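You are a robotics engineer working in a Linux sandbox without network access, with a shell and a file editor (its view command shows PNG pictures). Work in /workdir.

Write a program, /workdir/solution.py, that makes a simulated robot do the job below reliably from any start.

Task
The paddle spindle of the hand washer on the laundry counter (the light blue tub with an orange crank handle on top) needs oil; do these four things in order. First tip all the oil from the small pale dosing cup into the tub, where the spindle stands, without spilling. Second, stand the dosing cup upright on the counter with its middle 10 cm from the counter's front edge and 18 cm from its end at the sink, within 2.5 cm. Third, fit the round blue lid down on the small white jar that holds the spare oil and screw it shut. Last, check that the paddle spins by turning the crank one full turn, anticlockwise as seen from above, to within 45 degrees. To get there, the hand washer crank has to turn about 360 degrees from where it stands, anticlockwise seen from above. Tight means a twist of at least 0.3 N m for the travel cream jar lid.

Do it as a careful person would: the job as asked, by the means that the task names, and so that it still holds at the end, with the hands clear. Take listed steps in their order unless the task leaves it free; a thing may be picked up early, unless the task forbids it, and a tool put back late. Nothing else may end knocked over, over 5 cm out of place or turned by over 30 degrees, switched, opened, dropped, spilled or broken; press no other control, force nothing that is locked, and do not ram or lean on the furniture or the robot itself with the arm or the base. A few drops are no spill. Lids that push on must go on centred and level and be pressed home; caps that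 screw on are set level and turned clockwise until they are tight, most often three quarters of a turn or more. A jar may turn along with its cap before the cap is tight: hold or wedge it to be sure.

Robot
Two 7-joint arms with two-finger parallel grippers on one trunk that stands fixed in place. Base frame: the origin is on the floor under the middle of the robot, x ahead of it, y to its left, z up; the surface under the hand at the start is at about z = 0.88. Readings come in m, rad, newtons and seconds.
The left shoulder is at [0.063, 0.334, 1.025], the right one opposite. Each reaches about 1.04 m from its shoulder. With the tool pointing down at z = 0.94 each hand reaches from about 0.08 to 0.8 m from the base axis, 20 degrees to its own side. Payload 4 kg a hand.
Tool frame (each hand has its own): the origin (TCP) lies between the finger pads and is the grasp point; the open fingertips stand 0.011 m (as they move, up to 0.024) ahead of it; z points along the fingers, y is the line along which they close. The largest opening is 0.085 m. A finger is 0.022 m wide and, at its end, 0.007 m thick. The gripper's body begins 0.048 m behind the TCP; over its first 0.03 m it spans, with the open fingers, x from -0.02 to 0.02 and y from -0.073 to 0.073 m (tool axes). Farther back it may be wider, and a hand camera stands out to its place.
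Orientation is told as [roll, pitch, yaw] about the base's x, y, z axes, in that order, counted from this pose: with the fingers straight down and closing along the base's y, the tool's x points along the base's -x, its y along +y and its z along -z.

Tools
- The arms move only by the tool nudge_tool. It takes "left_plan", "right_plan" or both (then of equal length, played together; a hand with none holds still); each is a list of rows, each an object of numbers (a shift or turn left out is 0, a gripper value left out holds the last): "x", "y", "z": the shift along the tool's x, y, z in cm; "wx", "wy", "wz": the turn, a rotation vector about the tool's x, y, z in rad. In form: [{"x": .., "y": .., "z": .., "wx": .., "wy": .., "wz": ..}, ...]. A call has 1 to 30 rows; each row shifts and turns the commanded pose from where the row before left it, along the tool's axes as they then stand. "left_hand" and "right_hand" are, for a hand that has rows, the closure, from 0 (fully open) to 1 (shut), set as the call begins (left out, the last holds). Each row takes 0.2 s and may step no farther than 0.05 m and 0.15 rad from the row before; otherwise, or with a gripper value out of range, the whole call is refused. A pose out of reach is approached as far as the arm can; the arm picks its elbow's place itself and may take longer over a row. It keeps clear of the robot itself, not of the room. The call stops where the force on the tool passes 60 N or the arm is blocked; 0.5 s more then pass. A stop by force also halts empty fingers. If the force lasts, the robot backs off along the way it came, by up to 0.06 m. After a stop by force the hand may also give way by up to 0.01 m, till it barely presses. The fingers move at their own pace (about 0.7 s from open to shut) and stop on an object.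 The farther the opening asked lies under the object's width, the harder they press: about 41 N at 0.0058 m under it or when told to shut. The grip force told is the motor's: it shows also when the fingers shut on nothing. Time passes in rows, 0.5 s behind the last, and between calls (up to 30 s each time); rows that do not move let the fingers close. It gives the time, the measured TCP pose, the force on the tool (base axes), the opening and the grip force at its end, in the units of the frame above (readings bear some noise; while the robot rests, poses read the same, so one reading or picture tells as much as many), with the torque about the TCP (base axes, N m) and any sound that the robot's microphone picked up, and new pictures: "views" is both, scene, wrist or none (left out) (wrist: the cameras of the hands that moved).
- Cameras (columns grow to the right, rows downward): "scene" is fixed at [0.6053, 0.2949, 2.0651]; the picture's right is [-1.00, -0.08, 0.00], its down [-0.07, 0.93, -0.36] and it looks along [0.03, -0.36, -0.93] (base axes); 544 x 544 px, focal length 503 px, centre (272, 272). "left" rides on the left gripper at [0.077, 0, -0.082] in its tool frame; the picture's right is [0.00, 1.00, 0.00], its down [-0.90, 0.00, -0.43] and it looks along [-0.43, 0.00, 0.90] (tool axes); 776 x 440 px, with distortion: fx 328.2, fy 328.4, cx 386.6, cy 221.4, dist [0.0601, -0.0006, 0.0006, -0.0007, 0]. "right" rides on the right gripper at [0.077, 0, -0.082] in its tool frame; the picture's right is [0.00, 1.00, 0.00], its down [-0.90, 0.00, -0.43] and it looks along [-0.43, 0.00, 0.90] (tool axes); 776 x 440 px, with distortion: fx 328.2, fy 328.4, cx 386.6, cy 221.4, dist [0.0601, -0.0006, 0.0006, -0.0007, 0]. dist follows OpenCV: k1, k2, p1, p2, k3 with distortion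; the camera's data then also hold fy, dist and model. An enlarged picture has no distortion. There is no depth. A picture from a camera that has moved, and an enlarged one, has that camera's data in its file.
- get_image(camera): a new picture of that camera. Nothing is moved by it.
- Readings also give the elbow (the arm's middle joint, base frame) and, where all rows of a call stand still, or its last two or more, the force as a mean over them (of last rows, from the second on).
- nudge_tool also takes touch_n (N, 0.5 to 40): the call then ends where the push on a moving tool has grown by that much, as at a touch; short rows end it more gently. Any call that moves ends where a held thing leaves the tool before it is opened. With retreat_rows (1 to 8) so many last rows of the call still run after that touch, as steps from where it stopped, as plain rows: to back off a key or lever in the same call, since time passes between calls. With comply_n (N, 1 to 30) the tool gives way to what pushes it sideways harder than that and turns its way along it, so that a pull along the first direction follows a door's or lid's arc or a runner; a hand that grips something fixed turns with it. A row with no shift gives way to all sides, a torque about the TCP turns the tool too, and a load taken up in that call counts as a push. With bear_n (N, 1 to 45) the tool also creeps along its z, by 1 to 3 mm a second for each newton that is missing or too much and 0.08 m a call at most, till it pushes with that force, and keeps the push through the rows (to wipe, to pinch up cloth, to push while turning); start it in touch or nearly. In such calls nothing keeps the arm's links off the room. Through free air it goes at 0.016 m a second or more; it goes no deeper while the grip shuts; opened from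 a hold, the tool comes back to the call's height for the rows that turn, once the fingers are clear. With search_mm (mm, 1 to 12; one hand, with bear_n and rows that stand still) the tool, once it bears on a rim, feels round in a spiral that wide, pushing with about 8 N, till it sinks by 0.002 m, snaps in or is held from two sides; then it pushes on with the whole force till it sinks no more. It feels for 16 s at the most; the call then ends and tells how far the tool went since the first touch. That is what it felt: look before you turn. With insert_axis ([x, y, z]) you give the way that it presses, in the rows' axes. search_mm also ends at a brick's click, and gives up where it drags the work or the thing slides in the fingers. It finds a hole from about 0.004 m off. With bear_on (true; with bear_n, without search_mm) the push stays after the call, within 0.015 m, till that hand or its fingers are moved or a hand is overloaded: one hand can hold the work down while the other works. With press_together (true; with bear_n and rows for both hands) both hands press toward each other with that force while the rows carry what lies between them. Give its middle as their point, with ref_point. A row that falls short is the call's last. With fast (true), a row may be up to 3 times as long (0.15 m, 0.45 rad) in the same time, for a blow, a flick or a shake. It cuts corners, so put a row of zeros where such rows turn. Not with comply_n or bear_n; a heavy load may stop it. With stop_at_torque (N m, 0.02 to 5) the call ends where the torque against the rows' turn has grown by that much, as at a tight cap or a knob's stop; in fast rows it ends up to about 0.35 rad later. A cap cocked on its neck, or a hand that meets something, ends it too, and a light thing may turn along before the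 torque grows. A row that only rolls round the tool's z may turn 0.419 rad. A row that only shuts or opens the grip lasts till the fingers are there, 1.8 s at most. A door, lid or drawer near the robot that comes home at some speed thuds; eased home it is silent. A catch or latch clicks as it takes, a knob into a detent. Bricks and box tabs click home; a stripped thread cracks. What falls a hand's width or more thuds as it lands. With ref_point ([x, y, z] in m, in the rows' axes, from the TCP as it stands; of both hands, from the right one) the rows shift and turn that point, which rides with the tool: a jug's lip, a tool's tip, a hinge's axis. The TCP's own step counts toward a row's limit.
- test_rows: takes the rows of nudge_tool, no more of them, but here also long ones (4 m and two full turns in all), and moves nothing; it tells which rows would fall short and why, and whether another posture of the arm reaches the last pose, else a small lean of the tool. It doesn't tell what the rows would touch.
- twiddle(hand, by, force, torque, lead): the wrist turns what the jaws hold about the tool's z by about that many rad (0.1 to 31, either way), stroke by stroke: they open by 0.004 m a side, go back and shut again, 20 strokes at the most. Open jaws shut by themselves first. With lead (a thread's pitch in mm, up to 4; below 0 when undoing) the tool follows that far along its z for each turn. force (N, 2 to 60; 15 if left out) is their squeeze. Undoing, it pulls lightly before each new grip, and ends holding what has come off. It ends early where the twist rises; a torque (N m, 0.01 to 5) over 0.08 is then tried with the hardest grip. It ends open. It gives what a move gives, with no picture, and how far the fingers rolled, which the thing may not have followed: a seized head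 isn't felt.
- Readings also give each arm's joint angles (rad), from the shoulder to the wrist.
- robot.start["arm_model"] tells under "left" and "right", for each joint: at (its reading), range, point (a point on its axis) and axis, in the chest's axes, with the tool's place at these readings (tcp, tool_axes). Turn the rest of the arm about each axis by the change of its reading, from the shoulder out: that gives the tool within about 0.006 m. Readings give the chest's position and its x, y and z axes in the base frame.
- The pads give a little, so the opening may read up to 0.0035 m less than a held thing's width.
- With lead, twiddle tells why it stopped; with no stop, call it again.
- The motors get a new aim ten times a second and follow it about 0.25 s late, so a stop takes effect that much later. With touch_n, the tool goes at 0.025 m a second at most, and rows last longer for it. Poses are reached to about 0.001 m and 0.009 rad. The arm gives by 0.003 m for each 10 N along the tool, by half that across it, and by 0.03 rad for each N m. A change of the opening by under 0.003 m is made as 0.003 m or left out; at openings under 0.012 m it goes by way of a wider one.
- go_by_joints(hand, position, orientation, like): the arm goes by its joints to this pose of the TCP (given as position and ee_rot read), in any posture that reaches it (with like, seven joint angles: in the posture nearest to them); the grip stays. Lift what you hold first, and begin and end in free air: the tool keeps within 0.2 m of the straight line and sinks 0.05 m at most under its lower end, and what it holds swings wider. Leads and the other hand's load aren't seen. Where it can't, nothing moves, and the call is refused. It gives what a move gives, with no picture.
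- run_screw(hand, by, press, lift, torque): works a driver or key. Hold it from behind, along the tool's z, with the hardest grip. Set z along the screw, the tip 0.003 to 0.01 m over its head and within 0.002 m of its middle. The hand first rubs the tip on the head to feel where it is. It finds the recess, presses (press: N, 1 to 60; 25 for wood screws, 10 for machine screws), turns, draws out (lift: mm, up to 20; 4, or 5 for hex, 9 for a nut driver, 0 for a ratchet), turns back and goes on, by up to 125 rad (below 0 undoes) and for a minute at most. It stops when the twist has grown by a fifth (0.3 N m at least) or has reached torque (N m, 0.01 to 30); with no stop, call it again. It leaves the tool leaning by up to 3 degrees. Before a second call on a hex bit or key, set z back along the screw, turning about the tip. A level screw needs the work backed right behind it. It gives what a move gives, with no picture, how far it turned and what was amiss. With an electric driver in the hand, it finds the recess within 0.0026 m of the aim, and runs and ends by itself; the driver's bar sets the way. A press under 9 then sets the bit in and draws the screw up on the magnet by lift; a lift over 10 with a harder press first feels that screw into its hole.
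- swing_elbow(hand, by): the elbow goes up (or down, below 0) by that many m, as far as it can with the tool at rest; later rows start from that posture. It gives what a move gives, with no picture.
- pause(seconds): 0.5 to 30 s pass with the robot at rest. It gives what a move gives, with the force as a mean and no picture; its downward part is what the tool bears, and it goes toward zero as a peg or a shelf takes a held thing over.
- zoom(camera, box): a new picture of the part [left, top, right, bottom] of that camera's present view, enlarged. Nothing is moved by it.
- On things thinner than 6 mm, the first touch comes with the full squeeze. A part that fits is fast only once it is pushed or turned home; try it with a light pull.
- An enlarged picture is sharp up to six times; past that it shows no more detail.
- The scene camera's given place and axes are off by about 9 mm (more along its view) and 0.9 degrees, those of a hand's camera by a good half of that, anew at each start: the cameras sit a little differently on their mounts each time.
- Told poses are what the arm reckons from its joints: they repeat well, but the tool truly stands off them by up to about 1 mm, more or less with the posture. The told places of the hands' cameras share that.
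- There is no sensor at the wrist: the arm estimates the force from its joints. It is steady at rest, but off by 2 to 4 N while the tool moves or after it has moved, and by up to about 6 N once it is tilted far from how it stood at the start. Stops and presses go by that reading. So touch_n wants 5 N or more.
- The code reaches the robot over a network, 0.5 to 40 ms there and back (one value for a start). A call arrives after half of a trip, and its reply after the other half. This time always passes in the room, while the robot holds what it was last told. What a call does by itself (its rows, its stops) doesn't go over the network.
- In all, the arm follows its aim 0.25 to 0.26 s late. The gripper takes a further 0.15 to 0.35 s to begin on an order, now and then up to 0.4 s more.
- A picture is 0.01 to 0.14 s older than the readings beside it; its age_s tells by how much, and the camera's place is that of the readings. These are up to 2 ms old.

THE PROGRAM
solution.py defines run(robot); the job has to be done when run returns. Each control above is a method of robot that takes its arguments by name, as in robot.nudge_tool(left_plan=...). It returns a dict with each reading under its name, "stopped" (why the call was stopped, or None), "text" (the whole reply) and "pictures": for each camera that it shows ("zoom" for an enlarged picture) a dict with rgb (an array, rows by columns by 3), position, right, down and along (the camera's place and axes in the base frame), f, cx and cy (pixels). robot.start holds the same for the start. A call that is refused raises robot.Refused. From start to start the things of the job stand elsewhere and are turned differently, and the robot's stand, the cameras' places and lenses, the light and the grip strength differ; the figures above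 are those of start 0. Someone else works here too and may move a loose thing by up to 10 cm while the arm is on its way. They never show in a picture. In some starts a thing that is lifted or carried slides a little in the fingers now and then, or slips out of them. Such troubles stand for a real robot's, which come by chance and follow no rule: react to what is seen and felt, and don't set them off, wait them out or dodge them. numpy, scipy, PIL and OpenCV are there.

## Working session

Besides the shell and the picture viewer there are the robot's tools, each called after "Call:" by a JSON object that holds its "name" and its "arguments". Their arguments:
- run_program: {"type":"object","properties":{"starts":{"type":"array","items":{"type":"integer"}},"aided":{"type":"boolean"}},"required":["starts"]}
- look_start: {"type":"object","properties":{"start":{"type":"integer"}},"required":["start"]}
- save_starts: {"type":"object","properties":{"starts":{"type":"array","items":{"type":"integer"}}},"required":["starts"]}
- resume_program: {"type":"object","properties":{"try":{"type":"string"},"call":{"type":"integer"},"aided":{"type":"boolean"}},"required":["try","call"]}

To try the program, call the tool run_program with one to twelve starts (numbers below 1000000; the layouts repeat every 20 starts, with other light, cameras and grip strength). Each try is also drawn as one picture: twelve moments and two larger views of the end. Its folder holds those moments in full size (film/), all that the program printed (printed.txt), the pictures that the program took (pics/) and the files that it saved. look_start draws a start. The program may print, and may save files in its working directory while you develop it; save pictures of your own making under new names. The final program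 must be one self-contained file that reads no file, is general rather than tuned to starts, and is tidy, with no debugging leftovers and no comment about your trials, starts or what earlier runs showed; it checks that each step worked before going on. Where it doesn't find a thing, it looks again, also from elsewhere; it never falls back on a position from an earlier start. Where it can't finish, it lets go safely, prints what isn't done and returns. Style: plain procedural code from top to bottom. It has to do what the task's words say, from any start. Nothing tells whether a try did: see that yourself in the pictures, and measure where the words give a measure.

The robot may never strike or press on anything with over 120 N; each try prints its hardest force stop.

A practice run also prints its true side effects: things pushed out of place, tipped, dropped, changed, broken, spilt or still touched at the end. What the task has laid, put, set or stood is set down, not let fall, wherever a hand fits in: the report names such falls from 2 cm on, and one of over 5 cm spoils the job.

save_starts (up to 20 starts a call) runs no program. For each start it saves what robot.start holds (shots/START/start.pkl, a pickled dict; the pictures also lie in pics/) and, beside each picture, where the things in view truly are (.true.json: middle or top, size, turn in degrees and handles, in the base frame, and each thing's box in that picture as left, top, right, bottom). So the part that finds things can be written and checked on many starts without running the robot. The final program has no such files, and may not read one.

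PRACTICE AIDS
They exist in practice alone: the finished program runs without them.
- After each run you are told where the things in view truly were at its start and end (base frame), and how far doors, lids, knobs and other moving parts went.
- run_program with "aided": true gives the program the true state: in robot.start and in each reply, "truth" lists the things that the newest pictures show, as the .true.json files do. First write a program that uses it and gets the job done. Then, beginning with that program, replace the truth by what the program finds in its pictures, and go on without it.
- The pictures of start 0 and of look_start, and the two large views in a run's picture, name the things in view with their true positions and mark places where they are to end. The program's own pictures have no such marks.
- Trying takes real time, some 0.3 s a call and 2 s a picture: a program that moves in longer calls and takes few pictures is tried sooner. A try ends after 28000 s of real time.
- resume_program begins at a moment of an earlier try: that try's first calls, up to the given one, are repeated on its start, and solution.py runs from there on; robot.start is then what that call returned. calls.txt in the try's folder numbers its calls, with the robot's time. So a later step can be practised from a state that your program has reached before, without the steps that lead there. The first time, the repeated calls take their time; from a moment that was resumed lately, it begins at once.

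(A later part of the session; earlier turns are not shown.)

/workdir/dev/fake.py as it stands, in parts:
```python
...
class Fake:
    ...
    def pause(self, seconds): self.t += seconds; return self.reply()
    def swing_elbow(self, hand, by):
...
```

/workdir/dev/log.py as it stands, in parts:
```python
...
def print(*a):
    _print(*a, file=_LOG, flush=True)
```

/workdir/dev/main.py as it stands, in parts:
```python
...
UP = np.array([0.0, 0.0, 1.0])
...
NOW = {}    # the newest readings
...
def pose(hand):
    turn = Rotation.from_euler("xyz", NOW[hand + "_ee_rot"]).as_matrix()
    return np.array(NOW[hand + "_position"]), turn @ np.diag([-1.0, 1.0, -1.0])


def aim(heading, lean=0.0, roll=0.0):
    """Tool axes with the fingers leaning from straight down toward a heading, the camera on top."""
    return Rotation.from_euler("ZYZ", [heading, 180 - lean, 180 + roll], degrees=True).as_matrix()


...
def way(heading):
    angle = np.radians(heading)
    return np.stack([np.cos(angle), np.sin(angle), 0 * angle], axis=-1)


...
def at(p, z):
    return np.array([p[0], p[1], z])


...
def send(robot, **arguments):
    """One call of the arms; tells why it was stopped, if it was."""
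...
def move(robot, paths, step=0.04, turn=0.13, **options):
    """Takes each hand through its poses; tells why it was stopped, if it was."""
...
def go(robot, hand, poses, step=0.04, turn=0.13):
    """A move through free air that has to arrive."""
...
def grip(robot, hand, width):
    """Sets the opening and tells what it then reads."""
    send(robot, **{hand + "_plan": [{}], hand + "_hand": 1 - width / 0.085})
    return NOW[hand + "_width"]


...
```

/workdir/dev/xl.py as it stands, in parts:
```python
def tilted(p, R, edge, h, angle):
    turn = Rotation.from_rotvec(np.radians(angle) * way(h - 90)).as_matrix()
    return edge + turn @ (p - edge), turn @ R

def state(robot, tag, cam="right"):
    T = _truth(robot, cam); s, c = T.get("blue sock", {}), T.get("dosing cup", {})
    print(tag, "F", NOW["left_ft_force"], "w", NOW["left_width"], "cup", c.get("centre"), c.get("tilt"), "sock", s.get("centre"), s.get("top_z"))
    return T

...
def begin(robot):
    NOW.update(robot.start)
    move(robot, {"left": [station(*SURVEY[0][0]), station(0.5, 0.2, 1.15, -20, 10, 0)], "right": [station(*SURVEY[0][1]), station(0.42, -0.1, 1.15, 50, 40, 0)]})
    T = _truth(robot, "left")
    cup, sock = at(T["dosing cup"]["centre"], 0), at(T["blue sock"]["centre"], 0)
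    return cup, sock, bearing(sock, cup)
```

Call:
{"name": "run_program", "arguments": {"starts": [9,8], "aided": true}}

```text
start 9: the program ran to its end; ended at 122 s after 4 calls; force stops 0; side effects: none; picture: runs/031_start9/film.png
truly, at the start (base frame, m): dosing cup middle [0.502, 0.068, 0.911], turned -159.0 degrees; hand washer middle [0.636, -0.259, 0.98], turned 92.0 degrees; laundry counter top [0.428, 0.38, 0.88], turned -90.0 degrees; travel cream jar middle [0.392, 0.233, 0.903], turned 114.0 degrees; hand washer crank middle [0.663, -0.258, 1.028], turned to -0.0 degrees (shut 0.0, open 360.0); blue sock middle [0.429, 0.084, 0.883], its own corners [[0.479, 0.158, 0.883], [0.42, 0.182, 0.883], [0.352, 0.019, 0.883], [0.409, -0.028, 0.883]], 100% lying open; scouring sponge middle [0.4, -0.32, 0.896]; travel cream jar lid middle [0.58, 0.06, 0.886], turned 90.0 degrees; red sock middle [0.536, 0.304, 0.883], its own corners [[0.557, 0.392, 0.883], [0.494, 0.394, 0.883], [0.486, 0.214, 0.883], [0.555, 0.189, 0.883]], 100% lying open
truly, at the end (base frame, m): dosing cup middle [0.502, 0.068, 0.911], turned -159.0 degrees; hand washer middle [0.636, -0.259, 0.98], turned 92.0 degrees; laundry counter top [0.428, 0.38, 0.88], turned -90.0 degrees; travel cream jar middle [0.392, 0.233, 0.903], turned 114.0 degrees; hand washer crank middle [0.663, -0.258, 1.028], turned to -0.0 degrees (shut 0.0, open 360.0); blue sock middle [0.429, 0.084, 0.883], its own corners [[0.479, 0.158, 0.883], [0.42, 0.182, 0.883], [0.352, 0.019, 0.883], [0.409, -0.028, 0.883]], 100% lying open; scouring sponge middle [0.4, -0.32, 0.896]; travel cream jar lid middle [0.58, 0.06, 0.886], turned 90.0 degrees; red sock middle [0.536,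 0.304, 0.883], its own corners [[0.557, 0.392, 0.883], [0.494, 0.394, 0.883], [0.486, 0.214, 0.883], [0.555, 0.189, 0.883]], 100% lying open
truly, parts that move: hand washer crank turns from 0 (shut) to 360 (open) degrees: -0 at the start, -0 to -0 on the way, -0 at the end

start 8: the program ran to its end; ended at 122 s after 4 calls; force stops 0; side effects: none; picture: runs/031_start8/film.png
truly, at the start (base frame, m): dosing cup middle [0.498, 0.119, 0.911], turned 109.0 degrees; hand washer middle [0.655, -0.18, 0.98], turned -29.0 degrees; laundry counter top [0.428, 0.43, 0.88], turned -90.0 degrees; travel cream jar middle [0.423, 0.375, 0.903], turned -86.0 degrees; hand washer crank middle [0.642, -0.203, 1.028], turned to 0.0 degrees (shut 0.0, open 360.0); blue sock middle [0.429, 0.136, 0.883], its own corners [[0.477, 0.21, 0.883], [0.419, 0.235, 0.883], [0.354, 0.065, 0.883], [0.414, 0.022, 0.883]], 100% lying open; scouring sponge middle [0.4, -0.27, 0.896]; travel cream jar lid middle [0.58, 0.11, 0.886], turned 90.0 degrees
truly, at the end (base frame, m): dosing cup middle [0.498, 0.119, 0.911], turned 109.0 degrees; hand washer middle [0.655, -0.18, 0.98], turned -29.0 degrees; laundry counter top [0.428, 0.43, 0.88], turned -90.0 degrees; travel cream jar middle [0.423, 0.375, 0.903], turned -86.0 degrees; hand washer crank middle [0.642, -0.203, 1.028], turned to 0.0 degrees (shut 0.0, open 360.0); blue sock middle [0.429, 0.136, 0.883], its own corners [[0.477, 0.21, 0.883], [0.419, 0.235, 0.883], [0.354, 0.065, 0.883], [0.414, 0.022, 0.883]], 100% lying open; scouring sponge middle [0.4, -0.27, 0.896]; travel cream jar lid middle [0.58, 0.11, 0.886], turned 90.0 degrees
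truly, parts that move: hand washer crank turns from 0 (shut) to 360 (open) degrees: 0 at the start, 0 to 0 on the way, 0 at the end
```

View /workdir/runs/030_start9/film.png

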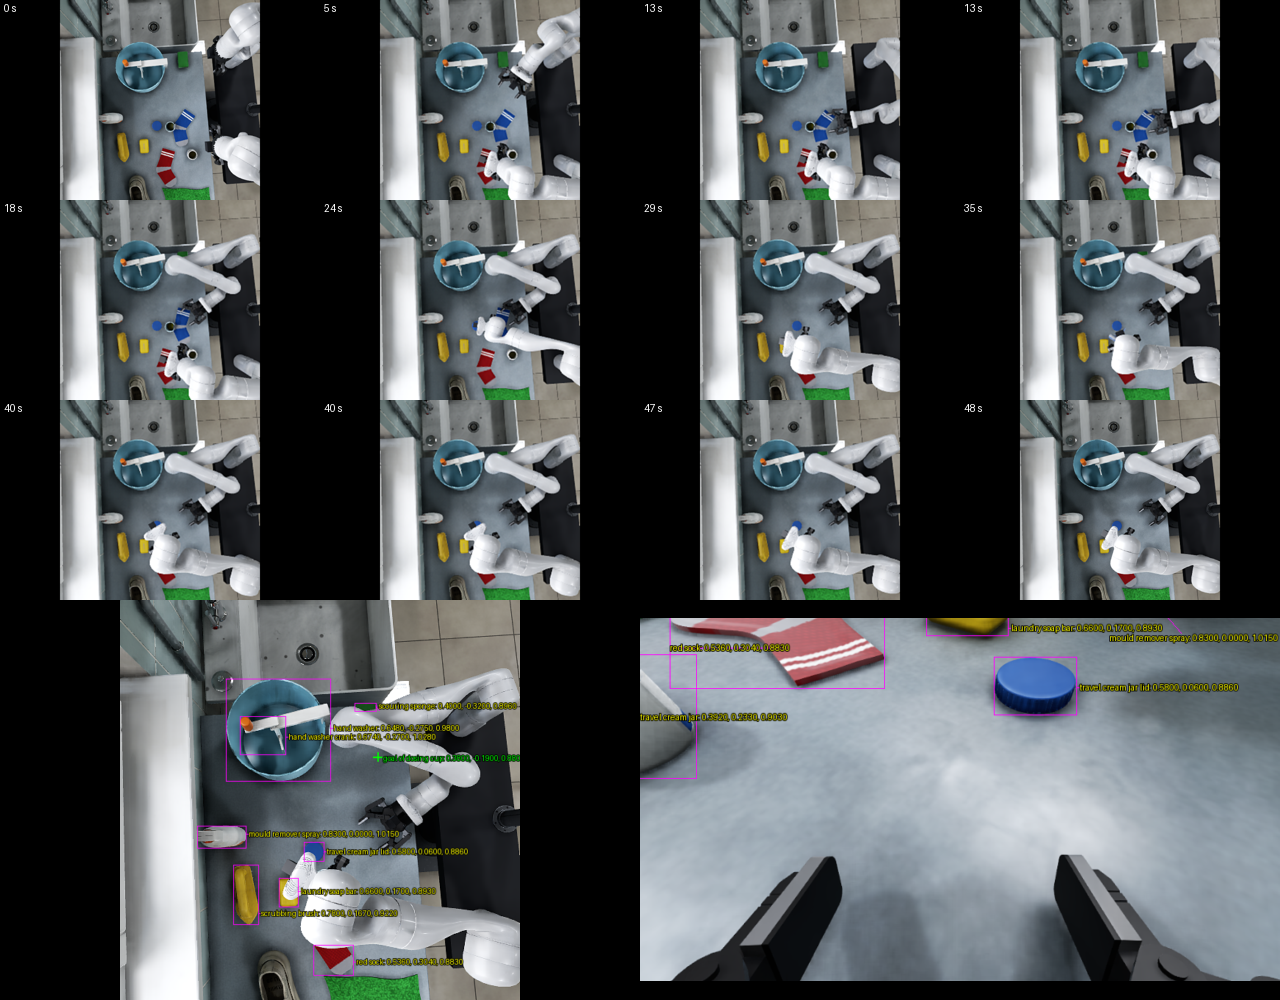

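```bash
cd /workdir/dev; cat >> xl.py <<'EOF'

def shift(robot, hand, v, n=1, **kw):
    s = pose(hand)[1].T @ v * 100 / n
    return send(robot, **{hand + "_plan": [dict(x=s[0], y=s[1], z=s[2])] * n}, **kw)

def spin(robot, hand, w, n, about=None, **kw):
    p, R = pose(hand); s = R.T @ w / n
    if about is not None: kw["ref_point"] = (R.T @ (about - p)).tolist()
    return send(robot, **{hand + "_plan": [dict(wx=s[0], wy=s[1], wz=s[2])] * n}, **kw)

def pinch(robot, pin, heading, lean=58, opening=0.047):
    Rr = aim(heading, lean); tip = at(pin, 0.893) - 0.022 * Rr[:, 2]
    grip(robot, "right", opening)
    move(robot, {"right": [(tip + 0.1 * UP - 0.05 * way(heading), Rr), (tip + 0.02 * UP - 0.02 * way(heading), Rr), (tip + 0.01 * UP, Rr)]})
    move(robot, {"right": [(tip - 0.015 * UP, Rr)]}, step=0.002, touch_n=8)
    shift(robot, "right", -0.006 * UP)
    grip(robot, "right", 0.0); NOW.update(robot.pause(seconds=1))
    shift(robot, "right", 0.006 * UP, 2)
EOF
cat > x5.py <<'EOF'

def experiment(robot):
    cup, sock, h = begin(robot)
    g, R = cup + 0.913 * UP, aim(h - 90, 40)
    go(robot, "left", [(g + 0.1 * UP, R), (g, R)], step=0.02)
    grip(robot, "left", 0)
    pin = cup - 0.06 * way(h)
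    pinch(robot, pin, h + 10)
    J = cup - 0.017 * way(h) + 0.89 * UP
    poses = []
    for s in np.linspace(0, 1, 6)[1:]:
        p, Rs = tilted(g, R, J, h, -45 * s)
        a = np.radians(80 * s)
        poses.append((p - J + at(pin, 0.895) + (0.04 + 0.01 * s) * (np.cos(a) * way(h) + np.sin(a) * UP), Rs))
    move(robot, {"left": poses}, step=0.008)
    state(robot, "over")
    for k in range(14):
        shift(robot, "left", 0.005 * UP, 2)
        state(robot, f"up {k}")
        if np.linalg.norm(NOW["left_ft_force"]) > 45 or NOW["stopped"]: break
EOF
cat main.py xl.py x5.py wrap.py > ../solution.py
```

```text
(no output)
```

Call:
{"name": "run_program", "arguments": {"starts": [9], "aided": true}}

```text
start 9: the program ran to its end; ended at 43 s after 41 calls; force stops 0; side effects: dose cup tipped; dose cup is still touched; sock blue is still touched; picture: runs/032_start9/film.png
truly, at the start (base frame, m): dosing cup middle [0.502, 0.068, 0.911], turned -159.0 degrees; hand washer middle [0.636, -0.259, 0.98], turned 92.0 degrees; laundry counter top [0.428, 0.38, 0.88], turned -90.0 degrees; travel cream jar middle [0.392, 0.233, 0.903], turned 114.0 degrees; hand washer crank middle [0.663, -0.258, 1.028], turned to -0.0 degrees (shut 0.0, open 360.0); blue sock middle [0.429, 0.084, 0.883], its own corners [[0.479, 0.158, 0.883], [0.42, 0.182, 0.883], [0.352, 0.019, 0.883], [0.409, -0.028, 0.883]], 100% lying open; scouring sponge middle [0.4, -0.32, 0.896]; travel cream jar lid middle [0.58, 0.06, 0.886], turned 90.0 degrees; red sock middle [0.536, 0.304, 0.883], its own corners [[0.557, 0.392, 0.883], [0.494, 0.394, 0.883], [0.486, 0.214, 0.883], [0.555, 0.189, 0.883]], 100% lying open
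truly, at the end (base frame, m): dosing cup middle [0.477, 0.075, 1.018], turned -146.0 degrees; hand washer middle [0.636, -0.259, 0.98], turned 92.0 degrees; laundry counter top [0.428, 0.38, 0.88], turned -90.0 degrees; travel cream jar middle [0.392, 0.233, 0.903], turned 114.0 degrees; hand washer crank middle [0.663, -0.258, 1.028], turned to -0.0 degrees (shut 0.0, open 360.0); blue sock middle [0.433, 0.084, 0.886], its own corners [[0.475, 0.14, 0.883], [0.414, 0.158, 0.883], [0.362, 0.034, 0.883], [0.422, -0.009, 0.883]], 83% lying open; travel cream jar lid middle [0.58, 0.06, 0.886], turned 90.0 degrees; laundry soap bar middle [0.66, 0.17, 0.893], turned 90.0 degrees; red sock middle [0.536, 0.304, 0.883], its own corners [[0.557, 0.392, 0.883], [0.494, 0.394, 0.883], [0.486, 0.214, 0.883], [0.555, 0.189, 0.883]], 100% lying open; scrubbing brush middle [0.78, 0.167, 0.922], turned 95.0 degrees; mould remover spray middle [0.83, 0.0, 1.015], turned -180.0 degrees; scouring sponge middle [0.4, -0.32, 0.896]
truly, parts that move: hand washer crank turns from 0 (shut) to 360 (open) degrees: -0 at the start, -0 to -0 on the way, -0 at the end; top middle laundry counter drawer slides from 0 (shut) to 380 (open) mm: 0 at the start, 0 to 0 on the way, 0 at the end
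over F [0.1, -0.5, 3.3] w 0.0552 cup [0.477, 0.074, 0.948] 48 sock [0.428, 0.085, 0.887] 0.924
up 0 F [-1.8, 0.5, 2.2] w 0.0552 cup [0.476, 0.074, 0.953] 48 sock [0.428, 0.085, 0.887] 0.933
up 1 F [-2.0, 0.4, 0.3] w 0.0552 cup [0.476, 0.074, 0.957] 48 sock [0.428, 0.085, 0.888] 0.936
up 2 F [-2.6, -0.7, -1.4] w 0.0552 cup [0.476, 0.074, 0.961] 48 sock [0.428, 0.085, 0.889] 0.94
up 3 F [-4.6, 0.2, -3.1] w 0.0552 cup [0.476, 0.074, 0.965] 48 sock [0.429, 0.085, 0.89] 0.943
up 4 F [-5.0, 1.0, -3.7] w 0.0552 cup [0.476, 0.074, 0.969] 48 sock [0.43, 0.084, 0.891] 0.947
up 5 F [-5.6, 1.4, -10.4] w 0.0552 cup [0.475, 0.074, 0.973] 48 sock [0.431, 0.084, 0.892] 0.951
up 6 F [-5.9, -0.3, -12.4] w 0.0552 cup [0.475, 0.074, 0.976] 48 sock [0.432, 0.084, 0.893] 0.954
up 7 F [-0.4, 0.7, 3.8] w 0.0552 cup [0.477, 0.074, 0.988] 48 sock [0.433, 0.084, 0.886] 0.909
up 8 F [-0.7, 0.4, 4.8] w 0.0552 cup [0.477, 0.074, 0.993] 48 sock [0.433, 0.084, 0.886] 0.909
up 9 F [0.2, -0.4, 3.1] w 0.0552 cup [0.477, 0.074, 0.998] 48 sock [0.433, 0.084, 0.886] 0.909
up 10 F [0.2, -0.5, 2.8] w 0.0552 cup [0.476, 0.074, 1.003] 48 sock [0.433, 0.084, 0.886] 0.909
up 11 F [-2.5, -1.1, 3.8] w 0.0552 cup [0.476, 0.074, 1.009] 48 sock [0.433, 0.084, 0.886] 0.909
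up 12 F [-1.3, -1.1, 3.4] w 0.0552 cup [0.477, 0.075, 1.014] 48 sock [0.433, 0.084, 0.886] 0.909
up 13 F [-0.2, -0.7, 4.6] w 0.0552 cup [0.477, 0.075, 1.018] 48 sock [0.433, 0.084, 0.886] 0.909
```

```bash
cd /workdir/dev; cat > x6.py <<'EOF'

def experiment(robot):
    cup, sock, h = begin(robot)
    g, R = cup + 0.913 * UP, aim(h - 90, 40)
    go(robot, "left", [(g + 0.1 * UP, R), (g, R)], step=0.02)
    grip(robot, "left", 0)
    far = cup + 0.019 * way(h) + 0.88 * UP
    for tilt, press in ((0, 12), (8, 15), (0, 25)):
        p, R1 = tilted(g, R, far, h, -tilt)
        move(robot, {"left": [(p + 0.012 * UP, R1), (p + 0.012 * UP - 0.008 * way(h), R1)]}, step=0.005)
        move(robot, {"left": [(p - 0.012 * UP - 0.012 * way(h), R1)]}, step=0.002, touch_n=6)
        state(robot, f"touch {pose('left')[0][2]:.4f}")
        shift(robot, "left", -press * 0.00025 * UP, 2); state(robot, "press")
        for k in range(3):
            shift(robot, "left", -0.008 * way(h), 4); state(robot, "slide")
        move(robot, {"left": [(pose("left")[0] + 0.015 * UP, R), (g + 0.03 * UP, R)]}, step=0.005)
        state(robot, "LIFT")
EOF
cat main.py xl.py x6.py wrap.py > ../solution.py
```

```text
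(no output)
```

Call:
{"name": "run_program", "arguments": {"starts": [9], "aided": true}}

```text
start 9: the program ran to its end; ended at 48 s after 43 calls; force stops 0; side effects: dose cup is still touched; picture: runs/033_start9/film.png
truly, at the start (base frame, m): dosing cup middle [0.502, 0.068, 0.911], turned -159.0 degrees; hand washer middle [0.636, -0.259, 0.98], turned 92.0 degrees; laundry counter top [0.428, 0.38, 0.88], turned -90.0 degrees; travel cream jar middle [0.392, 0.233, 0.903], turned 114.0 degrees; hand washer crank middle [0.663, -0.258, 1.028], turned to -0.0 degrees (shut 0.0, open 360.0); blue sock middle [0.429, 0.084, 0.883], its own corners [[0.479, 0.158, 0.883], [0.42, 0.182, 0.883], [0.352, 0.019, 0.883], [0.409, -0.028, 0.883]], 100% lying open; scouring sponge middle [0.4, -0.32, 0.896]; travel cream jar lid middle [0.58, 0.06, 0.886], turned 90.0 degrees; red sock middle [0.536, 0.304, 0.883], its own corners [[0.557, 0.392, 0.883], [0.494, 0.394, 0.883], [0.486, 0.214, 0.883], [0.555, 0.189, 0.883]], 100% lying open
truly, at the end (base frame, m): dosing cup middle [0.496, 0.067, 0.934], turned -158.0 degrees; hand washer middle [0.636, -0.259, 0.98], turned 92.0 degrees; laundry counter top [0.428, 0.38, 0.88], turned -90.0 degrees; travel cream jar middle [0.392, 0.233, 0.903], turned 114.0 degrees; hand washer crank middle [0.663, -0.258, 1.028], turned to -0.0 degrees (shut 0.0, open 360.0); blue sock middle [0.43, 0.088, 0.887], its own corners [[0.48, 0.152, 0.883], [0.422, 0.177, 0.883], [0.352, 0.037, 0.883], [0.404, -0.016, 0.883]], 98% lying open; travel cream jar lid middle [0.58, 0.06, 0.886], turned 90.0 degrees; laundry soap bar middle [0.66, 0.17, 0.893], turned 90.0 degrees; red sock middle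 [0.536, 0.304, 0.883], its own corners [[0.557, 0.392, 0.883], [0.494, 0.394, 0.883], [0.486, 0.214, 0.883], [0.555, 0.189, 0.883]], 100% lying open; scrubbing brush middle [0.78, 0.167, 0.922], turned 95.0 degrees; scouring sponge middle [0.4, -0.32, 0.896]; mould remover spray middle [0.83, 0.0, 1.015], turned -180.0 degrees
truly, parts that move: hand washer crank turns from 0 (shut) to 360 (open) degrees: -0 at the start, -0 to -0 on the way, -0 at the end; top middle laundry counter drawer slides from 0 (shut) to 380 (open) mm: 0 at the start, 0 to 0 on the way, 0 at the end
touch 0.9114 F [0.0, -0.5, 3.5] w 0.0552 cup [0.49, 0.07, 0.909] 4 sock [0.425, 0.084, 0.883] 0.89
press F [0.0, 0.0, 8.1] w 0.0552 cup [0.491, 0.069, 0.909] 3 sock [0.425, 0.084, 0.883] 0.889
slide F [2.4, -2.5, 6.5] w 0.0552 cup [0.485, 0.071, 0.908] 3 sock [0.42, 0.086, 0.883] 0.89
slide F [3.1, -1.6, 7.1] w 0.0552 cup [0.477, 0.073, 0.908] 3 sock [0.413, 0.088, 0.883] 0.89
slide F [1.3, -1.4, 6.8] w 0.0552 cup [0.469, 0.074, 0.908] 3 sock [0.405, 0.089, 0.883] 0.89
LIFT F [0.6, -0.5, 1.8] w 0.0552 cup [0.499, 0.067, 0.937] 4 sock [0.433, 0.083, 0.888] 0.916
touch 0.9134 F [-0.3, 0.6, 2.8] w 0.0552 cup [0.495, 0.069, 0.911] 11 sock [0.43, 0.085, 0.884] 0.892
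press F [-1.8, 1.4, 9.7] w 0.0552 cup [0.495, 0.069, 0.911] 11 sock [0.431, 0.085, 0.884] 0.892
slide F [3.3, -2.1, 8.4] w 0.0552 cup [0.49, 0.07, 0.911] 10 sock [0.426, 0.085, 0.884] 0.893
slide F [4.8, -2.1, 7.8] w 0.0552 cup [0.482, 0.072, 0.911] 10 sock [0.418, 0.087, 0.884] 0.893
slide F [3.8, -0.1, 9.5] w 0.0552 cup [0.475, 0.073, 0.911] 10 sock [0.412, 0.088, 0.884] 0.893
LIFT F [-0.5, 0.0, 0.3] w 0.0552 cup [0.497, 0.068, 0.936] 4 sock [0.432, 0.085, 0.888] 0.915
touch 0.9118 F [0.6, -1.4, 4.2] w 0.0552 cup [0.49, 0.069, 0.909] 3 sock [0.429, 0.086, 0.884] 0.891
press F [-3.2, -1.4, 14.6] w 0.0552 cup [0.49, 0.069, 0.908] 3 sock [0.429, 0.086, 0.884] 0.891
slide F [4.1, -1.6, 12.0] w 0.0552 cup [0.485, 0.071, 0.908] 2 sock [0.425, 0.087, 0.884] 0.892
slide F [4.2, -0.9, 13.3] w 0.0552 cup [0.478, 0.073, 0.908] 2 sock [0.419, 0.09, 0.884] 0.893
slide F [3.3, -1.7, 13.5] w 0.0552 cup [0.471, 0.075, 0.908] 2 sock [0.412, 0.092, 0.884] 0.893
LIFT F [-1.4, -0.7, 3.1] w 0.0552 cup [0.496, 0.067, 0.934] 4 sock [0.43, 0.088, 0.887] 0.914
```

```bash
cd /workdir/dev; cat > x7.py <<'EOF'

def experiment(robot):
    cup, sock, h = begin(robot)
    g, R = cup + 0.913 * UP, aim(h - 90, 45)
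    go(robot, "left", [(g + 0.1 * UP, R), (g, R)], step=0.02)
    grip(robot, "left", 0)
    pin = cup - 0.062 * way(h) + 0.01 * way(h + 90)
    Rr = aim(h + 75, 65); tip = at(pin, 0.896) - 0.022 * Rr[:, 2]
    grip(robot, "right", 0)
    go(robot, "right", [(tip + 0.1 * UP - 0.05 * way(h + 75), Rr)])
    NOW.update(robot.swing_elbow(hand="right", by=0.2))
    go(robot, "right", [(tip + 0.01 * UP, Rr)], step=0.02)
    move(robot, {"right": [(tip - 0.015 * UP, Rr)]}, step=0.002, touch_n=8)
    print(pose("right")[0] - tip)
    shift(robot, "right", -0.006 * UP, 2); print(NOW["right_ft_force"], NOW["left_finger_force"])
    move(robot, {"left": [(g + 0.025 * UP - 0.005 * way(h), R), (g + 0.042 * UP - 0.025 * way(h), R)]}, step=0.008)
    state(robot, "over")
    for k in range(14):
        shift(robot, "left", -0.007 * way(h), 2)
        state(robot, f"on {k} {NOW['right_ft_force']}")
        if np.linalg.norm(NOW["left_ft_force"]) > 45 or NOW["stopped"]: break
    shift(robot, "left", 0.04 * UP, 2); state(robot, "up")
    shift(robot, "right", 0.04 * UP, 2); state(robot, "unpin")
EOF
cat main.py xl.py x7.py wrap.py > ../solution.py
```

```text
(no output)
```

Call:
{"name": "run_program", "arguments": {"starts": [9], "aided": true}}

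```text
start 9: the program ran to its end; ended at 41 s after 44 calls; force stops 0; side effects: dose cup is still touched; picture: runs/034_start9/film.png
truly, at the start (base frame, m): dosing cup middle [0.502, 0.068, 0.911], turned -159.0 degrees; hand washer middle [0.636, -0.259, 0.98], turned 92.0 degrees; laundry counter top [0.428, 0.38, 0.88], turned -90.0 degrees; travel cream jar middle [0.392, 0.233, 0.903], turned 114.0 degrees; hand washer crank middle [0.663, -0.258, 1.028], turned to -0.0 degrees (shut 0.0, open 360.0); blue sock middle [0.429, 0.084, 0.883], its own corners [[0.479, 0.158, 0.883], [0.42, 0.182, 0.883], [0.352, 0.019, 0.883], [0.409, -0.028, 0.883]], 100% lying open; scouring sponge middle [0.4, -0.32, 0.896]; travel cream jar lid middle [0.58, 0.06, 0.886], turned 90.0 degrees; red sock middle [0.536, 0.304, 0.883], its own corners [[0.557, 0.392, 0.883], [0.494, 0.394, 0.883], [0.486, 0.214, 0.883], [0.555, 0.189, 0.883]], 100% lying open
truly, at the end (base frame, m): dosing cup middle [0.381, 0.096, 0.992], turned -157.0 degrees; hand washer middle [0.636, -0.259, 0.98], turned 92.0 degrees; laundry counter top [0.428, 0.38, 0.88], turned -90.0 degrees; travel cream jar middle [0.392, 0.233, 0.903], turned 114.0 degrees; hand washer crank middle [0.663, -0.258, 1.028], turned to -0.0 degrees (shut 0.0, open 360.0); blue sock middle [0.435, 0.083, 0.883], its own corners [[0.462, 0.167, 0.884], [0.399, 0.173, 0.883], [0.376, 0.001, 0.883], [0.443, -0.031, 0.883]], 100% lying open; travel cream jar lid middle [0.58, 0.06, 0.886], turned 90.0 degrees; laundry soap bar middle [0.66, 0.17, 0.893], turned 90.0 degrees; red sock middle [0.536, 0.304, 0.883], its own corners [[0.557, 0.392, 0.883], [0.494, 0.394, 0.883], [0.486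, 0.214, 0.883], [0.555, 0.189, 0.883]], 100% lying open; scrubbing brush middle [0.78, 0.167, 0.922], turned 95.0 degrees; scouring sponge middle [0.4, -0.32, 0.896]; mould remover spray middle [0.83, 0.0, 1.015], turned -180.0 degrees
truly, parts that move: hand washer crank turns from 0 (shut) to 360 (open) degrees: -0 at the start, -0 to -0 on the way, -0 at the end; top middle laundry counter drawer slides from 0 (shut) to 380 (open) mm: 0 at the start, 0 to 0 on the way, 0 at the end
[ 0.0005  0.0002 -0.0023]
[-2.6, -3.2, 9.5] 32.7
over F [-0.4, 0.3, -4.4] w 0.0547 cup [0.476, 0.074, 0.95] 4 sock [0.437, 0.083, 0.888] 0.93
on 0 [-1.1, -2.0, 11.0] F [1.6, 0.0, -5.4] w 0.0552 cup [0.469, 0.075, 0.951] 3 sock [0.436, 0.083, 0.889] 0.932
on 1 [-2.7, -1.1, 10.3] F [2.2, -1.8, -4.1] w 0.0552 cup [0.463, 0.076, 0.951] 3 sock [0.435, 0.083, 0.889] 0.932
on 2 [-2.2, -0.8, 10.1] F [0.9, -0.3, -2.6] w 0.0552 cup [0.456, 0.078, 0.951] 3 sock [0.435, 0.083, 0.889] 0.934
on 3 [-2.2, -1.0, 10.1] F [1.4, -1.7, -3.1] w 0.0552 cup [0.449, 0.079, 0.951] 3 sock [0.435, 0.083, 0.889] 0.932
on 4 [-2.1, -0.9, 10.2] F [0.8, -0.9, -2.1] w 0.0547 cup [0.442, 0.081, 0.951] 4 sock [0.435, 0.083, 0.888] 0.93
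on 5 [-2.2, -0.8, 9.9] F [0.7, -1.7, -2.5] w 0.0547 cup [0.435, 0.083, 0.951] 4 sock [0.435, 0.083, 0.888] 0.93
on 6 [-2.3, -0.9, 9.8] F [2.2, -2.3, -2.4] w 0.0547 cup [0.429, 0.084, 0.951] 4 sock [0.435, 0.083, 0.889] 0.93
on 7 [-4.0, -1.0, 10.5] F [3.7, 1.3, -3.1] w 0.0552 cup [0.424, 0.087, 0.95] 3 sock [0.433, 0.083, 0.89] 0.932
on 8 [-4.7, -1.9, 11.6] F [6.2, -0.1, -4.6] w 0.0552 cup [0.418, 0.089, 0.95] 3 sock [0.432, 0.084, 0.889] 0.929
on 9 [-7.6, -1.4, 11.4] F [9.1, -0.6, -5.9] w 0.0552 cup [0.414, 0.091, 0.95] 3 sock [0.431, 0.084, 0.889] 0.927
on 10 [-8.3, 1.0, 10.9] F [7.9, -0.6, -4.5] w 0.0552 cup [0.406, 0.093, 0.951] 3 sock [0.43, 0.085, 0.89] 0.927
on 11 [-1.4, -0.2, 8.0] F [-2.1, -1.4, 1.8] w 0.0552 cup [0.394, 0.092, 0.953] 3 sock [0.433, 0.084, 0.886] 0.919
on 12 [-2.7, -1.9, 8.7] F [-0.1, -0.7, 2.5] w 0.0552 cup [0.387, 0.094, 0.952] 3 sock [0.435, 0.083, 0.883] 0.885
on 13 [-2.5, -1.7, 8.7] F [-1.0, -0.7, 3.3] w 0.0552 cup [0.381, 0.096, 0.952] 3 sock [0.435, 0.083, 0.883] 0.885
up F [0.9, 0.0, 2.4] w 0.0552 cup [0.38, 0.096, 0.992] 3 sock [0.435, 0.083, 0.883] 0.885
unpin F [0.2, 0.2, 1.5] w 0.0552 cup [0.381, 0.096, 0.992] 3 sock [0.435, 0.083, 0.883] 0.884
```

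Call:
{"name": "run_program", "arguments": {"starts": [8,15], "aided": true}}

```text
start 8: the program ran to its end; ended at 42 s after 44 calls; force stops 0; side effects: dose cup is still touched; picture: runs/035_start8/film.png
truly, at the start (base frame, m): dosing cup middle [0.498, 0.119, 0.911], turned 109.0 degrees; hand washer middle [0.655, -0.18, 0.98], turned -29.0 degrees; laundry counter top [0.428, 0.43, 0.88], turned -90.0 degrees; travel cream jar middle [0.423, 0.375, 0.903], turned -86.0 degrees; hand washer crank middle [0.642, -0.203, 1.028], turned to 0.0 degrees (shut 0.0, open 360.0); blue sock middle [0.429, 0.136, 0.883], its own corners [[0.477, 0.21, 0.883], [0.419, 0.235, 0.883], [0.354, 0.065, 0.883], [0.414, 0.022, 0.883]], 100% lying open; scouring sponge middle [0.4, -0.27, 0.896]; travel cream jar lid middle [0.58, 0.11, 0.886], turned 90.0 degrees
truly, at the end (base frame, m): dosing cup middle [0.379, 0.148, 0.991], turned 114.0 degrees; hand washer middle [0.655, -0.18, 0.98], turned -29.0 degrees; travel cream jar middle [0.423, 0.375, 0.903], turned -86.0 degrees; hand washer crank middle [0.642, -0.203, 1.028], turned to 0.0 degrees (shut 0.0, open 360.0); blue sock middle [0.433, 0.135, 0.883], its own corners [[0.461, 0.219, 0.883], [0.398, 0.227, 0.883], [0.376, 0.053, 0.883], [0.443, 0.021, 0.883]], 100% lying open; travel cream jar lid middle [0.58, 0.11, 0.886], turned 90.0 degrees; laundry soap bar middle [0.66, 0.22, 0.893], turned 90.0 degrees; red sock middle [0.536, 0.354, 0.883], its own corners [[0.557, 0.442, 0.883], [0.494, 0.444, 0.883], [0.486, 0.264, 0.883], [0.555, 0.239, 0.883]], 100% lying open; scrubbing brush middle [0.78, 0.217, 0.922], turned 95.0 degrees; scouring sponge middle [0.4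, -0.27, 0.896]; mould remover spray middle [0.83, 0.05, 1.015], turned -180.0 degrees
truly, parts that move: hand washer crank turns from 0 (shut) to 360 (open) degrees: 0 at the start, 0 to 0 on the way, 0 at the end; top middle laundry counter drawer slides from 0 (shut) to 380 (open) mm: 0 at the start, 0 to 0 on the way, 0 at the end
[ 0.0009 -0.0001 -0.0031]
[-0.9, 0.2, 7.8] 24.7
over F [-1.4, -1.3, -8.7] w 0.0531 cup [0.472, 0.124, 0.951] 4 sock [0.432, 0.136, 0.888] 0.936
on 0 [-1.9, -0.7, 11.0] F [0.3, -1.5, -7.0] w 0.0531 cup [0.465, 0.125, 0.952] 4 sock [0.431, 0.137, 0.889] 0.937
on 1 [-1.8, -0.9, 10.8] F [2.1, -1.8, -6.7] w 0.0531 cup [0.458, 0.126, 0.952] 4 sock [0.431, 0.137, 0.889] 0.938
on 2 [-1.4, -0.6, 10.6] F [2.0, -2.6, -5.1] w 0.0531 cup [0.451, 0.129, 0.952] 4 sock [0.431, 0.137, 0.889] 0.938
on 3 [-1.0, -0.4, 9.7] F [1.8, -2.7, -4.3] w 0.0531 cup [0.444, 0.13, 0.952] 5 sock [0.431, 0.137, 0.889] 0.937
on 4 [-1.3, -0.5, 10.2] F [1.1, -2.8, -4.4] w 0.0531 cup [0.438, 0.132, 0.952] 5 sock [0.431, 0.137, 0.889] 0.937
on 5 [-1.2, -0.4, 10.2] F [1.6, -2.3, -4.0] w 0.0531 cup [0.431, 0.134, 0.952] 5 sock [0.431, 0.137, 0.889] 0.937
on 6 [-1.6, -0.5, 10.5] F [2.8, -2.0, -5.1] w 0.0531 cup [0.424, 0.135, 0.952] 5 sock [0.431, 0.137, 0.889] 0.936
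on 7 [-4.5, -1.3, 10.2] F [6.4, 0.3, -5.9] w 0.0531 cup [0.42, 0.138, 0.951] 4 sock [0.43, 0.137, 0.89] 0.936
on 8 [-7.6, -1.9, 9.4] F [10.3, -0.1, -6.7] w 0.0531 cup [0.415, 0.14, 0.951] 4 sock [0.429, 0.137, 0.89] 0.937
on 9 [-9.1, -1.5, 9.0] F [11.0, -0.5, -6.0] w 0.0531 cup [0.41, 0.142, 0.951] 2 sock [0.427, 0.138, 0.891] 0.928
on 10 [-9.3, -2.2, 8.5] F [9.9, 0.4, -4.1] w 0.0531 cup [0.404, 0.144, 0.95] 7 sock [0.427, 0.138, 0.891] 0.928
on 11 [-4.3, -0.1, 8.8] F [0.7, -1.2, 0.4] w 0.0531 cup [0.393, 0.146, 0.951] 11 sock [0.434, 0.136, 0.883] 0.884
on 12 [-4.2, -0.1, 8.5] F [0.6, -1.6, 0.1] w 0.0531 cup [0.386, 0.147, 0.951] 11 sock [0.434, 0.136, 0.883] 0.884
on 13 [-4.3, -0.2, 8.4] F [0.7, -1.7, 0.7] w 0.0531 cup [0.379, 0.149, 0.951] 11 sock [0.434, 0.136, 0.883] 0.884
up F [0.6, -2.7, 0.1] w 0.0528 cup [0.379, 0.149, 0.991] 12 sock [0.434, 0.136, 0.883] 0.884
unpin F [0.1, -2.5, 0.3] w 0.0528 cup [0.379, 0.148, 0.991] 12 sock [0.433, 0.135, 0.883] 0.884

start 15: the program ran to its end; ended at 39 s after 44 calls; force stops 0; side effects: dose cup is still touched; picture: runs/035_start15/film.png
truly, at the start (base frame, m): dosing cup middle [0.499, 0.162, 0.909], turned -49.0 degrees; hand washer middle [0.665, -0.163, 0.98], turned 166.0 degrees; laundry counter top [0.428, 0.43, 0.88], turned -90.0 degrees; travel cream jar middle [0.304, 0.348, 0.903], turned -17.0 degrees; hand washer crank middle [0.672, -0.137, 1.028], turned to 0.0 degrees (shut 0.0, open 360.0); scouring sponge middle [0.4, -0.27, 0.896]; blue sock middle [0.428, 0.135, 0.883], its own corners [[0.477, 0.21, 0.883], [0.419, 0.234, 0.883], [0.35, 0.068, 0.883], [0.407, 0.021, 0.883]], 100% lying open
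truly, at the end (base frame, m): dosing cup middle [0.384, 0.121, 0.991], turned -51.0 degrees; hand washer middle [0.665, -0.163, 0.98], turned 166.0 degrees; laundry counter top [0.428, 0.43, 0.88], turned -90.0 degrees; travel cream jar middle [0.304, 0.348, 0.903], turned -17.0 degrees; hand washer crank middle [0.672, -0.137, 1.028], turned to 0.0 degrees (shut 0.0, open 360.0); blue sock middle [0.431, 0.136, 0.883], its own corners [[0.471, 0.216, 0.883], [0.41, 0.233, 0.883], [0.362, 0.06, 0.883], [0.425, 0.021, 0.883]], 100% lying open; travel cream jar lid middle [0.58, 0.11, 0.886], turned 90.0 degrees; laundry soap bar middle [0.66, 0.22, 0.893], turned 90.0 degrees; red sock middle [0.536, 0.354, 0.883], its own corners [[0.557, 0.442, 0.883], [0.494, 0.444, 0.883], [0.486, 0.265, 0.883], [0.555, 0.239, 0.883]], 100% lying open; scrubbing brush middle [0.78, 0.217, 0.922], turned 95.0 degrees; mould remover spray middle [0.83, 0.05, 1.015], turned -180.0 degrees; scouring sponge middle [0.4, -0.27, 0.896]
truly, parts that move: hand washer crank turns from 0 (shut) to 360 (open) degrees: 0 at the start, 0 to 0 on the way, 0 at the end; top middle laundry counter drawer slides from 0 (shut) to 380 (open) mm: 0 at the start, 0 to 0 on the way, 0 at the end
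[-0.      0.0006 -0.0023]
[-0.6, -2.4, 11.5] 28.9
over F [0.6, -2.8, -3.4] w 0.0532 cup [0.475, 0.154, 0.95] 3 sock [0.43, 0.134, 0.89] 0.929
on 0 [-0.8, -2.8, 12.4] F [0.3, -1.4, -3.8] w 0.0532 cup [0.468, 0.151, 0.951] 3 sock [0.429, 0.133, 0.891] 0.93
on 1 [-0.8, -2.9, 12.3] F [-0.2, -1.4, -2.5] w 0.0532 cup [0.463, 0.149, 0.951] 3 sock [0.427, 0.133, 0.892] 0.935
on 2 [-0.8, -2.7, 12.2] F [0.1, -1.4, -1.4] w 0.0532 cup [0.456, 0.146, 0.951] 3 sock [0.423, 0.132, 0.893] 0.929
on 3 [-0.8, -2.8, 12.4] F [1.1, -1.8, -1.3] w 0.0532 cup [0.449, 0.144, 0.951] 3 sock [0.42, 0.129, 0.891] 0.929
on 4 [-0.9, -2.8, 12.2] F [1.3, -0.8, -2.1] w 0.0532 cup [0.443, 0.141, 0.951] 3 sock [0.421, 0.13, 0.891] 0.929
on 5 [-0.8, -2.7, 12.1] F [1.1, 0.7, -1.5] w 0.0532 cup [0.436, 0.139, 0.951] 3 sock [0.421, 0.129, 0.891] 0.928
on 6 [-0.8, -2.7, 12.2] F [2.0, 0.2, -2.5] w 0.0532 cup [0.43, 0.136, 0.951] 3 sock [0.421, 0.13, 0.891] 0.928
on 7 [-1.4, -3.5, 12.0] F [2.0, 1.0, -2.0] w 0.0532 cup [0.424, 0.135, 0.951] 3 sock [0.421, 0.13, 0.892] 0.928
on 8 [-2.7, -4.6, 12.4] F [4.5, 2.0, -1.9] w 0.0532 cup [0.419, 0.133, 0.95] 3 sock [0.42, 0.129, 0.891] 0.927
on 9 [-3.8, -6.4, 12.3] F [6.7, 3.2, -2.8] w 0.0532 cup [0.414, 0.133, 0.95] 2 sock [0.419, 0.128, 0.89] 0.927
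on 10 [-5.7, -8.3, 12.2] F [5.2, 2.7, -2.4] w 0.0532 cup [0.406, 0.131, 0.951] 3 sock [0.419, 0.127, 0.891] 0.928
on 11 [-4.8, -7.4, 13.1] F [5.2, 2.1, -4.0] w 0.0532 cup [0.399, 0.128, 0.95] 4 sock [0.419, 0.126, 0.891] 0.927
on 12 [-1.8, -4.5, 10.7] F [0.1, -1.9, 0.0] w 0.0532 cup [0.39, 0.124, 0.951] 4 sock [0.431, 0.136, 0.883] 0.885
on 13 [-1.7, -4.4, 10.6] F [0.2, -3.1, -0.4] w 0.0532 cup [0.384, 0.121, 0.951] 4 sock [0.431, 0.136, 0.883] 0.885
up F [0.1, -2.2, -2.3] w 0.0532 cup [0.383, 0.121, 0.991] 4 sock [0.431, 0.136, 0.883] 0.885
unpin F [-0.6, -2.1, -2.0] w 0.0532 cup [0.384, 0.121, 0.991] 4 sock [0.431, 0.136, 0.883] 0.885
```

```bash
cd /workdir/dev; cat ds.py; cat t3.py | head -50; ls /workdir/runs/008_start9/pics/*.png | head -20
```

```text
import os, glob, numpy as np, cv2
from data import pic, shots
import main
from main import *
np.set_printoptions(precision=4, suppress=True, linewidth=200)
NAME = {'cup': 'dosing cup', 'jar': 'travel cream jar', 'lid': 'travel cream jar lid', 'tub': 'hand washer crank'}
def runs(pat): return sorted(glob.glob('/workdir/runs/' + pat))
def view(s, cam):
    v = pic(s['files'][cam]); p, e, w = s['hands'][cam]
    v.update(hand=cam, tcp=np.array(p), axes=np.column_stack([v['right'], v['down'], v['along']]), rgb=v['rgb'].astype('f4'), tag=s['tag'], truth=s['truth'], hands=s['hands'])
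    return v
def views(run, tags, cams=('left', 'right')):
    return [view(s, c) for s in shots(run) if s['tag'] in tags for c in cams if c in s['files']]
SURVEY_TAGS = ('start', 'sA', 'sB', 'sC', 'sD', 'corner', 'survey')
def setup(run):
    import pickle
    PLACE.clear(); vs = views(run, SURVEY_TAGS); f = run + '/mount.pkl'
    if os.path.exists(f): MOUNT.update(pickle.load(open(f, 'rb'))); return vs
    for v in vs[:2]: MOUNT[v['hand']] = np.r_[(v['position'] - v['tcp']) @ v['axes'], 0, 0, 0]
    calibrate(vs); pickle.dump(dict(MOUNT), open(f, 'wb')); return vs
def true(v, kind):
    t = v['truth'][NAME[kind]]; return at(t.get('pivot', t['centre']), RIMS[kind][0])
def tile(ims, cols, out='/tmp/m.png'):
    h = max(i.shape[0] for i in ims); w = max(i.shape[1] for i in ims)
    M = np.zeros((-(-len(ims) // cols) * h, cols * w, 3), 'u1')
    for k, i in enumerate(ims):
        if i.ndim == 2: i = np.dstack([i] * 3)
        M[k // cols * h:k // cols * h + i.shape[0], k % cols * w:k % cols * w + i.shape[1]] = np.clip(i, 0, 255)
    cv2.imwrite(out, M[..., ::-1])
# spy on the ring score
import re
_src = open('/workdir/dev/main.py').read()
SPY = {}
def _patch(name, old, new):
    body = re.search(r'^def %s\(.*?(?=^def |^# ---)' % name, _src, re.S | re.M).group(0)
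    assert old in body, old
    main.SPY = SPY; exec(body.replace(old, new), main.__dict__); globals()[name] = main.__dict__[name]
_patch('find_ring', "    return points[best] if", "    SPY['score'] = score[best]; SPY['next'] = score[np.linalg.norm(points - points[best], axis=2) > .04].max(initial=0); SPY['best'] = points[best]\n    return points[best] if")
_patch('find_washer', "    if orange.max() <", "    SPY['ow'] = orange.max(), white.max(), np.roll(white, -white.argmax())[30:-30].max()\n    if orange.max() <")
_patch('find_counter', "    if min(front_strength", "    SPY['fe'] = front_strength, end_strength\n    if min(front_strength")
from ds import *
import sys, collections
res = collections.defaultdict(list)
for run in runs('00[78]_*'):
    setup(run); n = run.split('start')[1]
    for tag, cam, kind, top, reach in (('cup high', 'left', 'cup', None, .12), ('cup at', 'left', 'cup', None, .01), ('cup set', 'left', 'cup', None, .12), ('lid high', 'left', 'lid', None, .12), ('lid at', 'left', 'lid', None, .01), ('jar look', 'left', 'jar', None, .12), ('jar look', 'left', 'cup', None, .12), ('cup high', 'left', 'jar', None, .12), ('lid seen', 'left', 'lid', .932, .02), ('jar done', 'right', 'lid', .931, .02)):
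        for v in views(run, (tag,), (cam,))[:1]:
            c = true(v, 'jar' if tag == 'jar look' else 'cup' if tag.startswith('cup') else kind)
            r = measure(v, kind, c, reach, top); p, rr, fit = fit_ring(v, kind, SPY['best'])
            res[tag, kind].append(f"{SPY['score']:.2f},{fit:.2f},{(rr - RIMS[kind][1]) * 1000:+.1f}" + ('X' if r is None else f",e{apart(r, c) * 1000:.0f}"))
    for tag in ('over tub', 'back'):
        for v in views(run, (tag,)):
            res[tag, 'oil'].append(str(oil_in_cup(v))[0])
            r = find_ring([v], 'tub', true(v, 'tub')); res[tag, 'tub'].append(f"{SPY['score']:.2f},e{apart(SPY['best'], true(v, 'tub')) * 1000:.0f}")
    for tag in ('tub look', 'end'):
        for v in views(run, (tag,)):
            ok = find_washer([v]); k = v['truth']['hand washer crank']; wrap = lambda a: (a + 180) % 360 - 180
            res[tag, 'washer'].append(f"{SPY['score']:.2f},e{apart(SPY['best'], true(v, 'tub')) * 1000:.0f},{SPY['ow'][0]:.2f},{SPY['ow'][1]:.2f}" + (f",{wrap(PLACE['crank'] - bearing(k['pivot'], k['handles'][0])):.0f},{wrap(PLACE['bridge'] - v['truth']['hand washer']['yaw'] - 90):.0f}" if ok else 'X'))
for k, v in res.items(): print(k, ' '.join(v))
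/workdir/runs/008_start9/pics/000_left.png
/workdir/runs/008_start9/pics/000_right.png
/workdir/runs/008_start9/pics/000_scene.png
/workdir/runs/008_start9/pics/001_left.png
/workdir/runs/008_start9/pics/001_right.png
/workdir/runs/008_start9/pics/002_left.png
/workdir/runs/008_start9/pics/002_right.png
/workdir/runs/008_start9/pics/004_left.png
/workdir/runs/008_start9/pics/004_right.png
/workdir/runs/008_start9/pics/005_left.png
/workdir/runs/008_start9/pics/005_right.png
/workdir/runs/008_start9/pics/006_right.png
/workdir/runs/008_start9/pics/008_right.png
/workdir/runs/008_start9/pics/009_left.png
/workdir/runs/008_start9/pics/011_left.png
/workdir/runs/008_start9/pics/012_left.png
/workdir/runs/008_start9/pics/014_left.png
/workdir/runs/008_start9/pics/016_left.png
/workdir/runs/008_start9/pics/017_left.png
/workdir/runs/008_start9/pics/019_left.png
```

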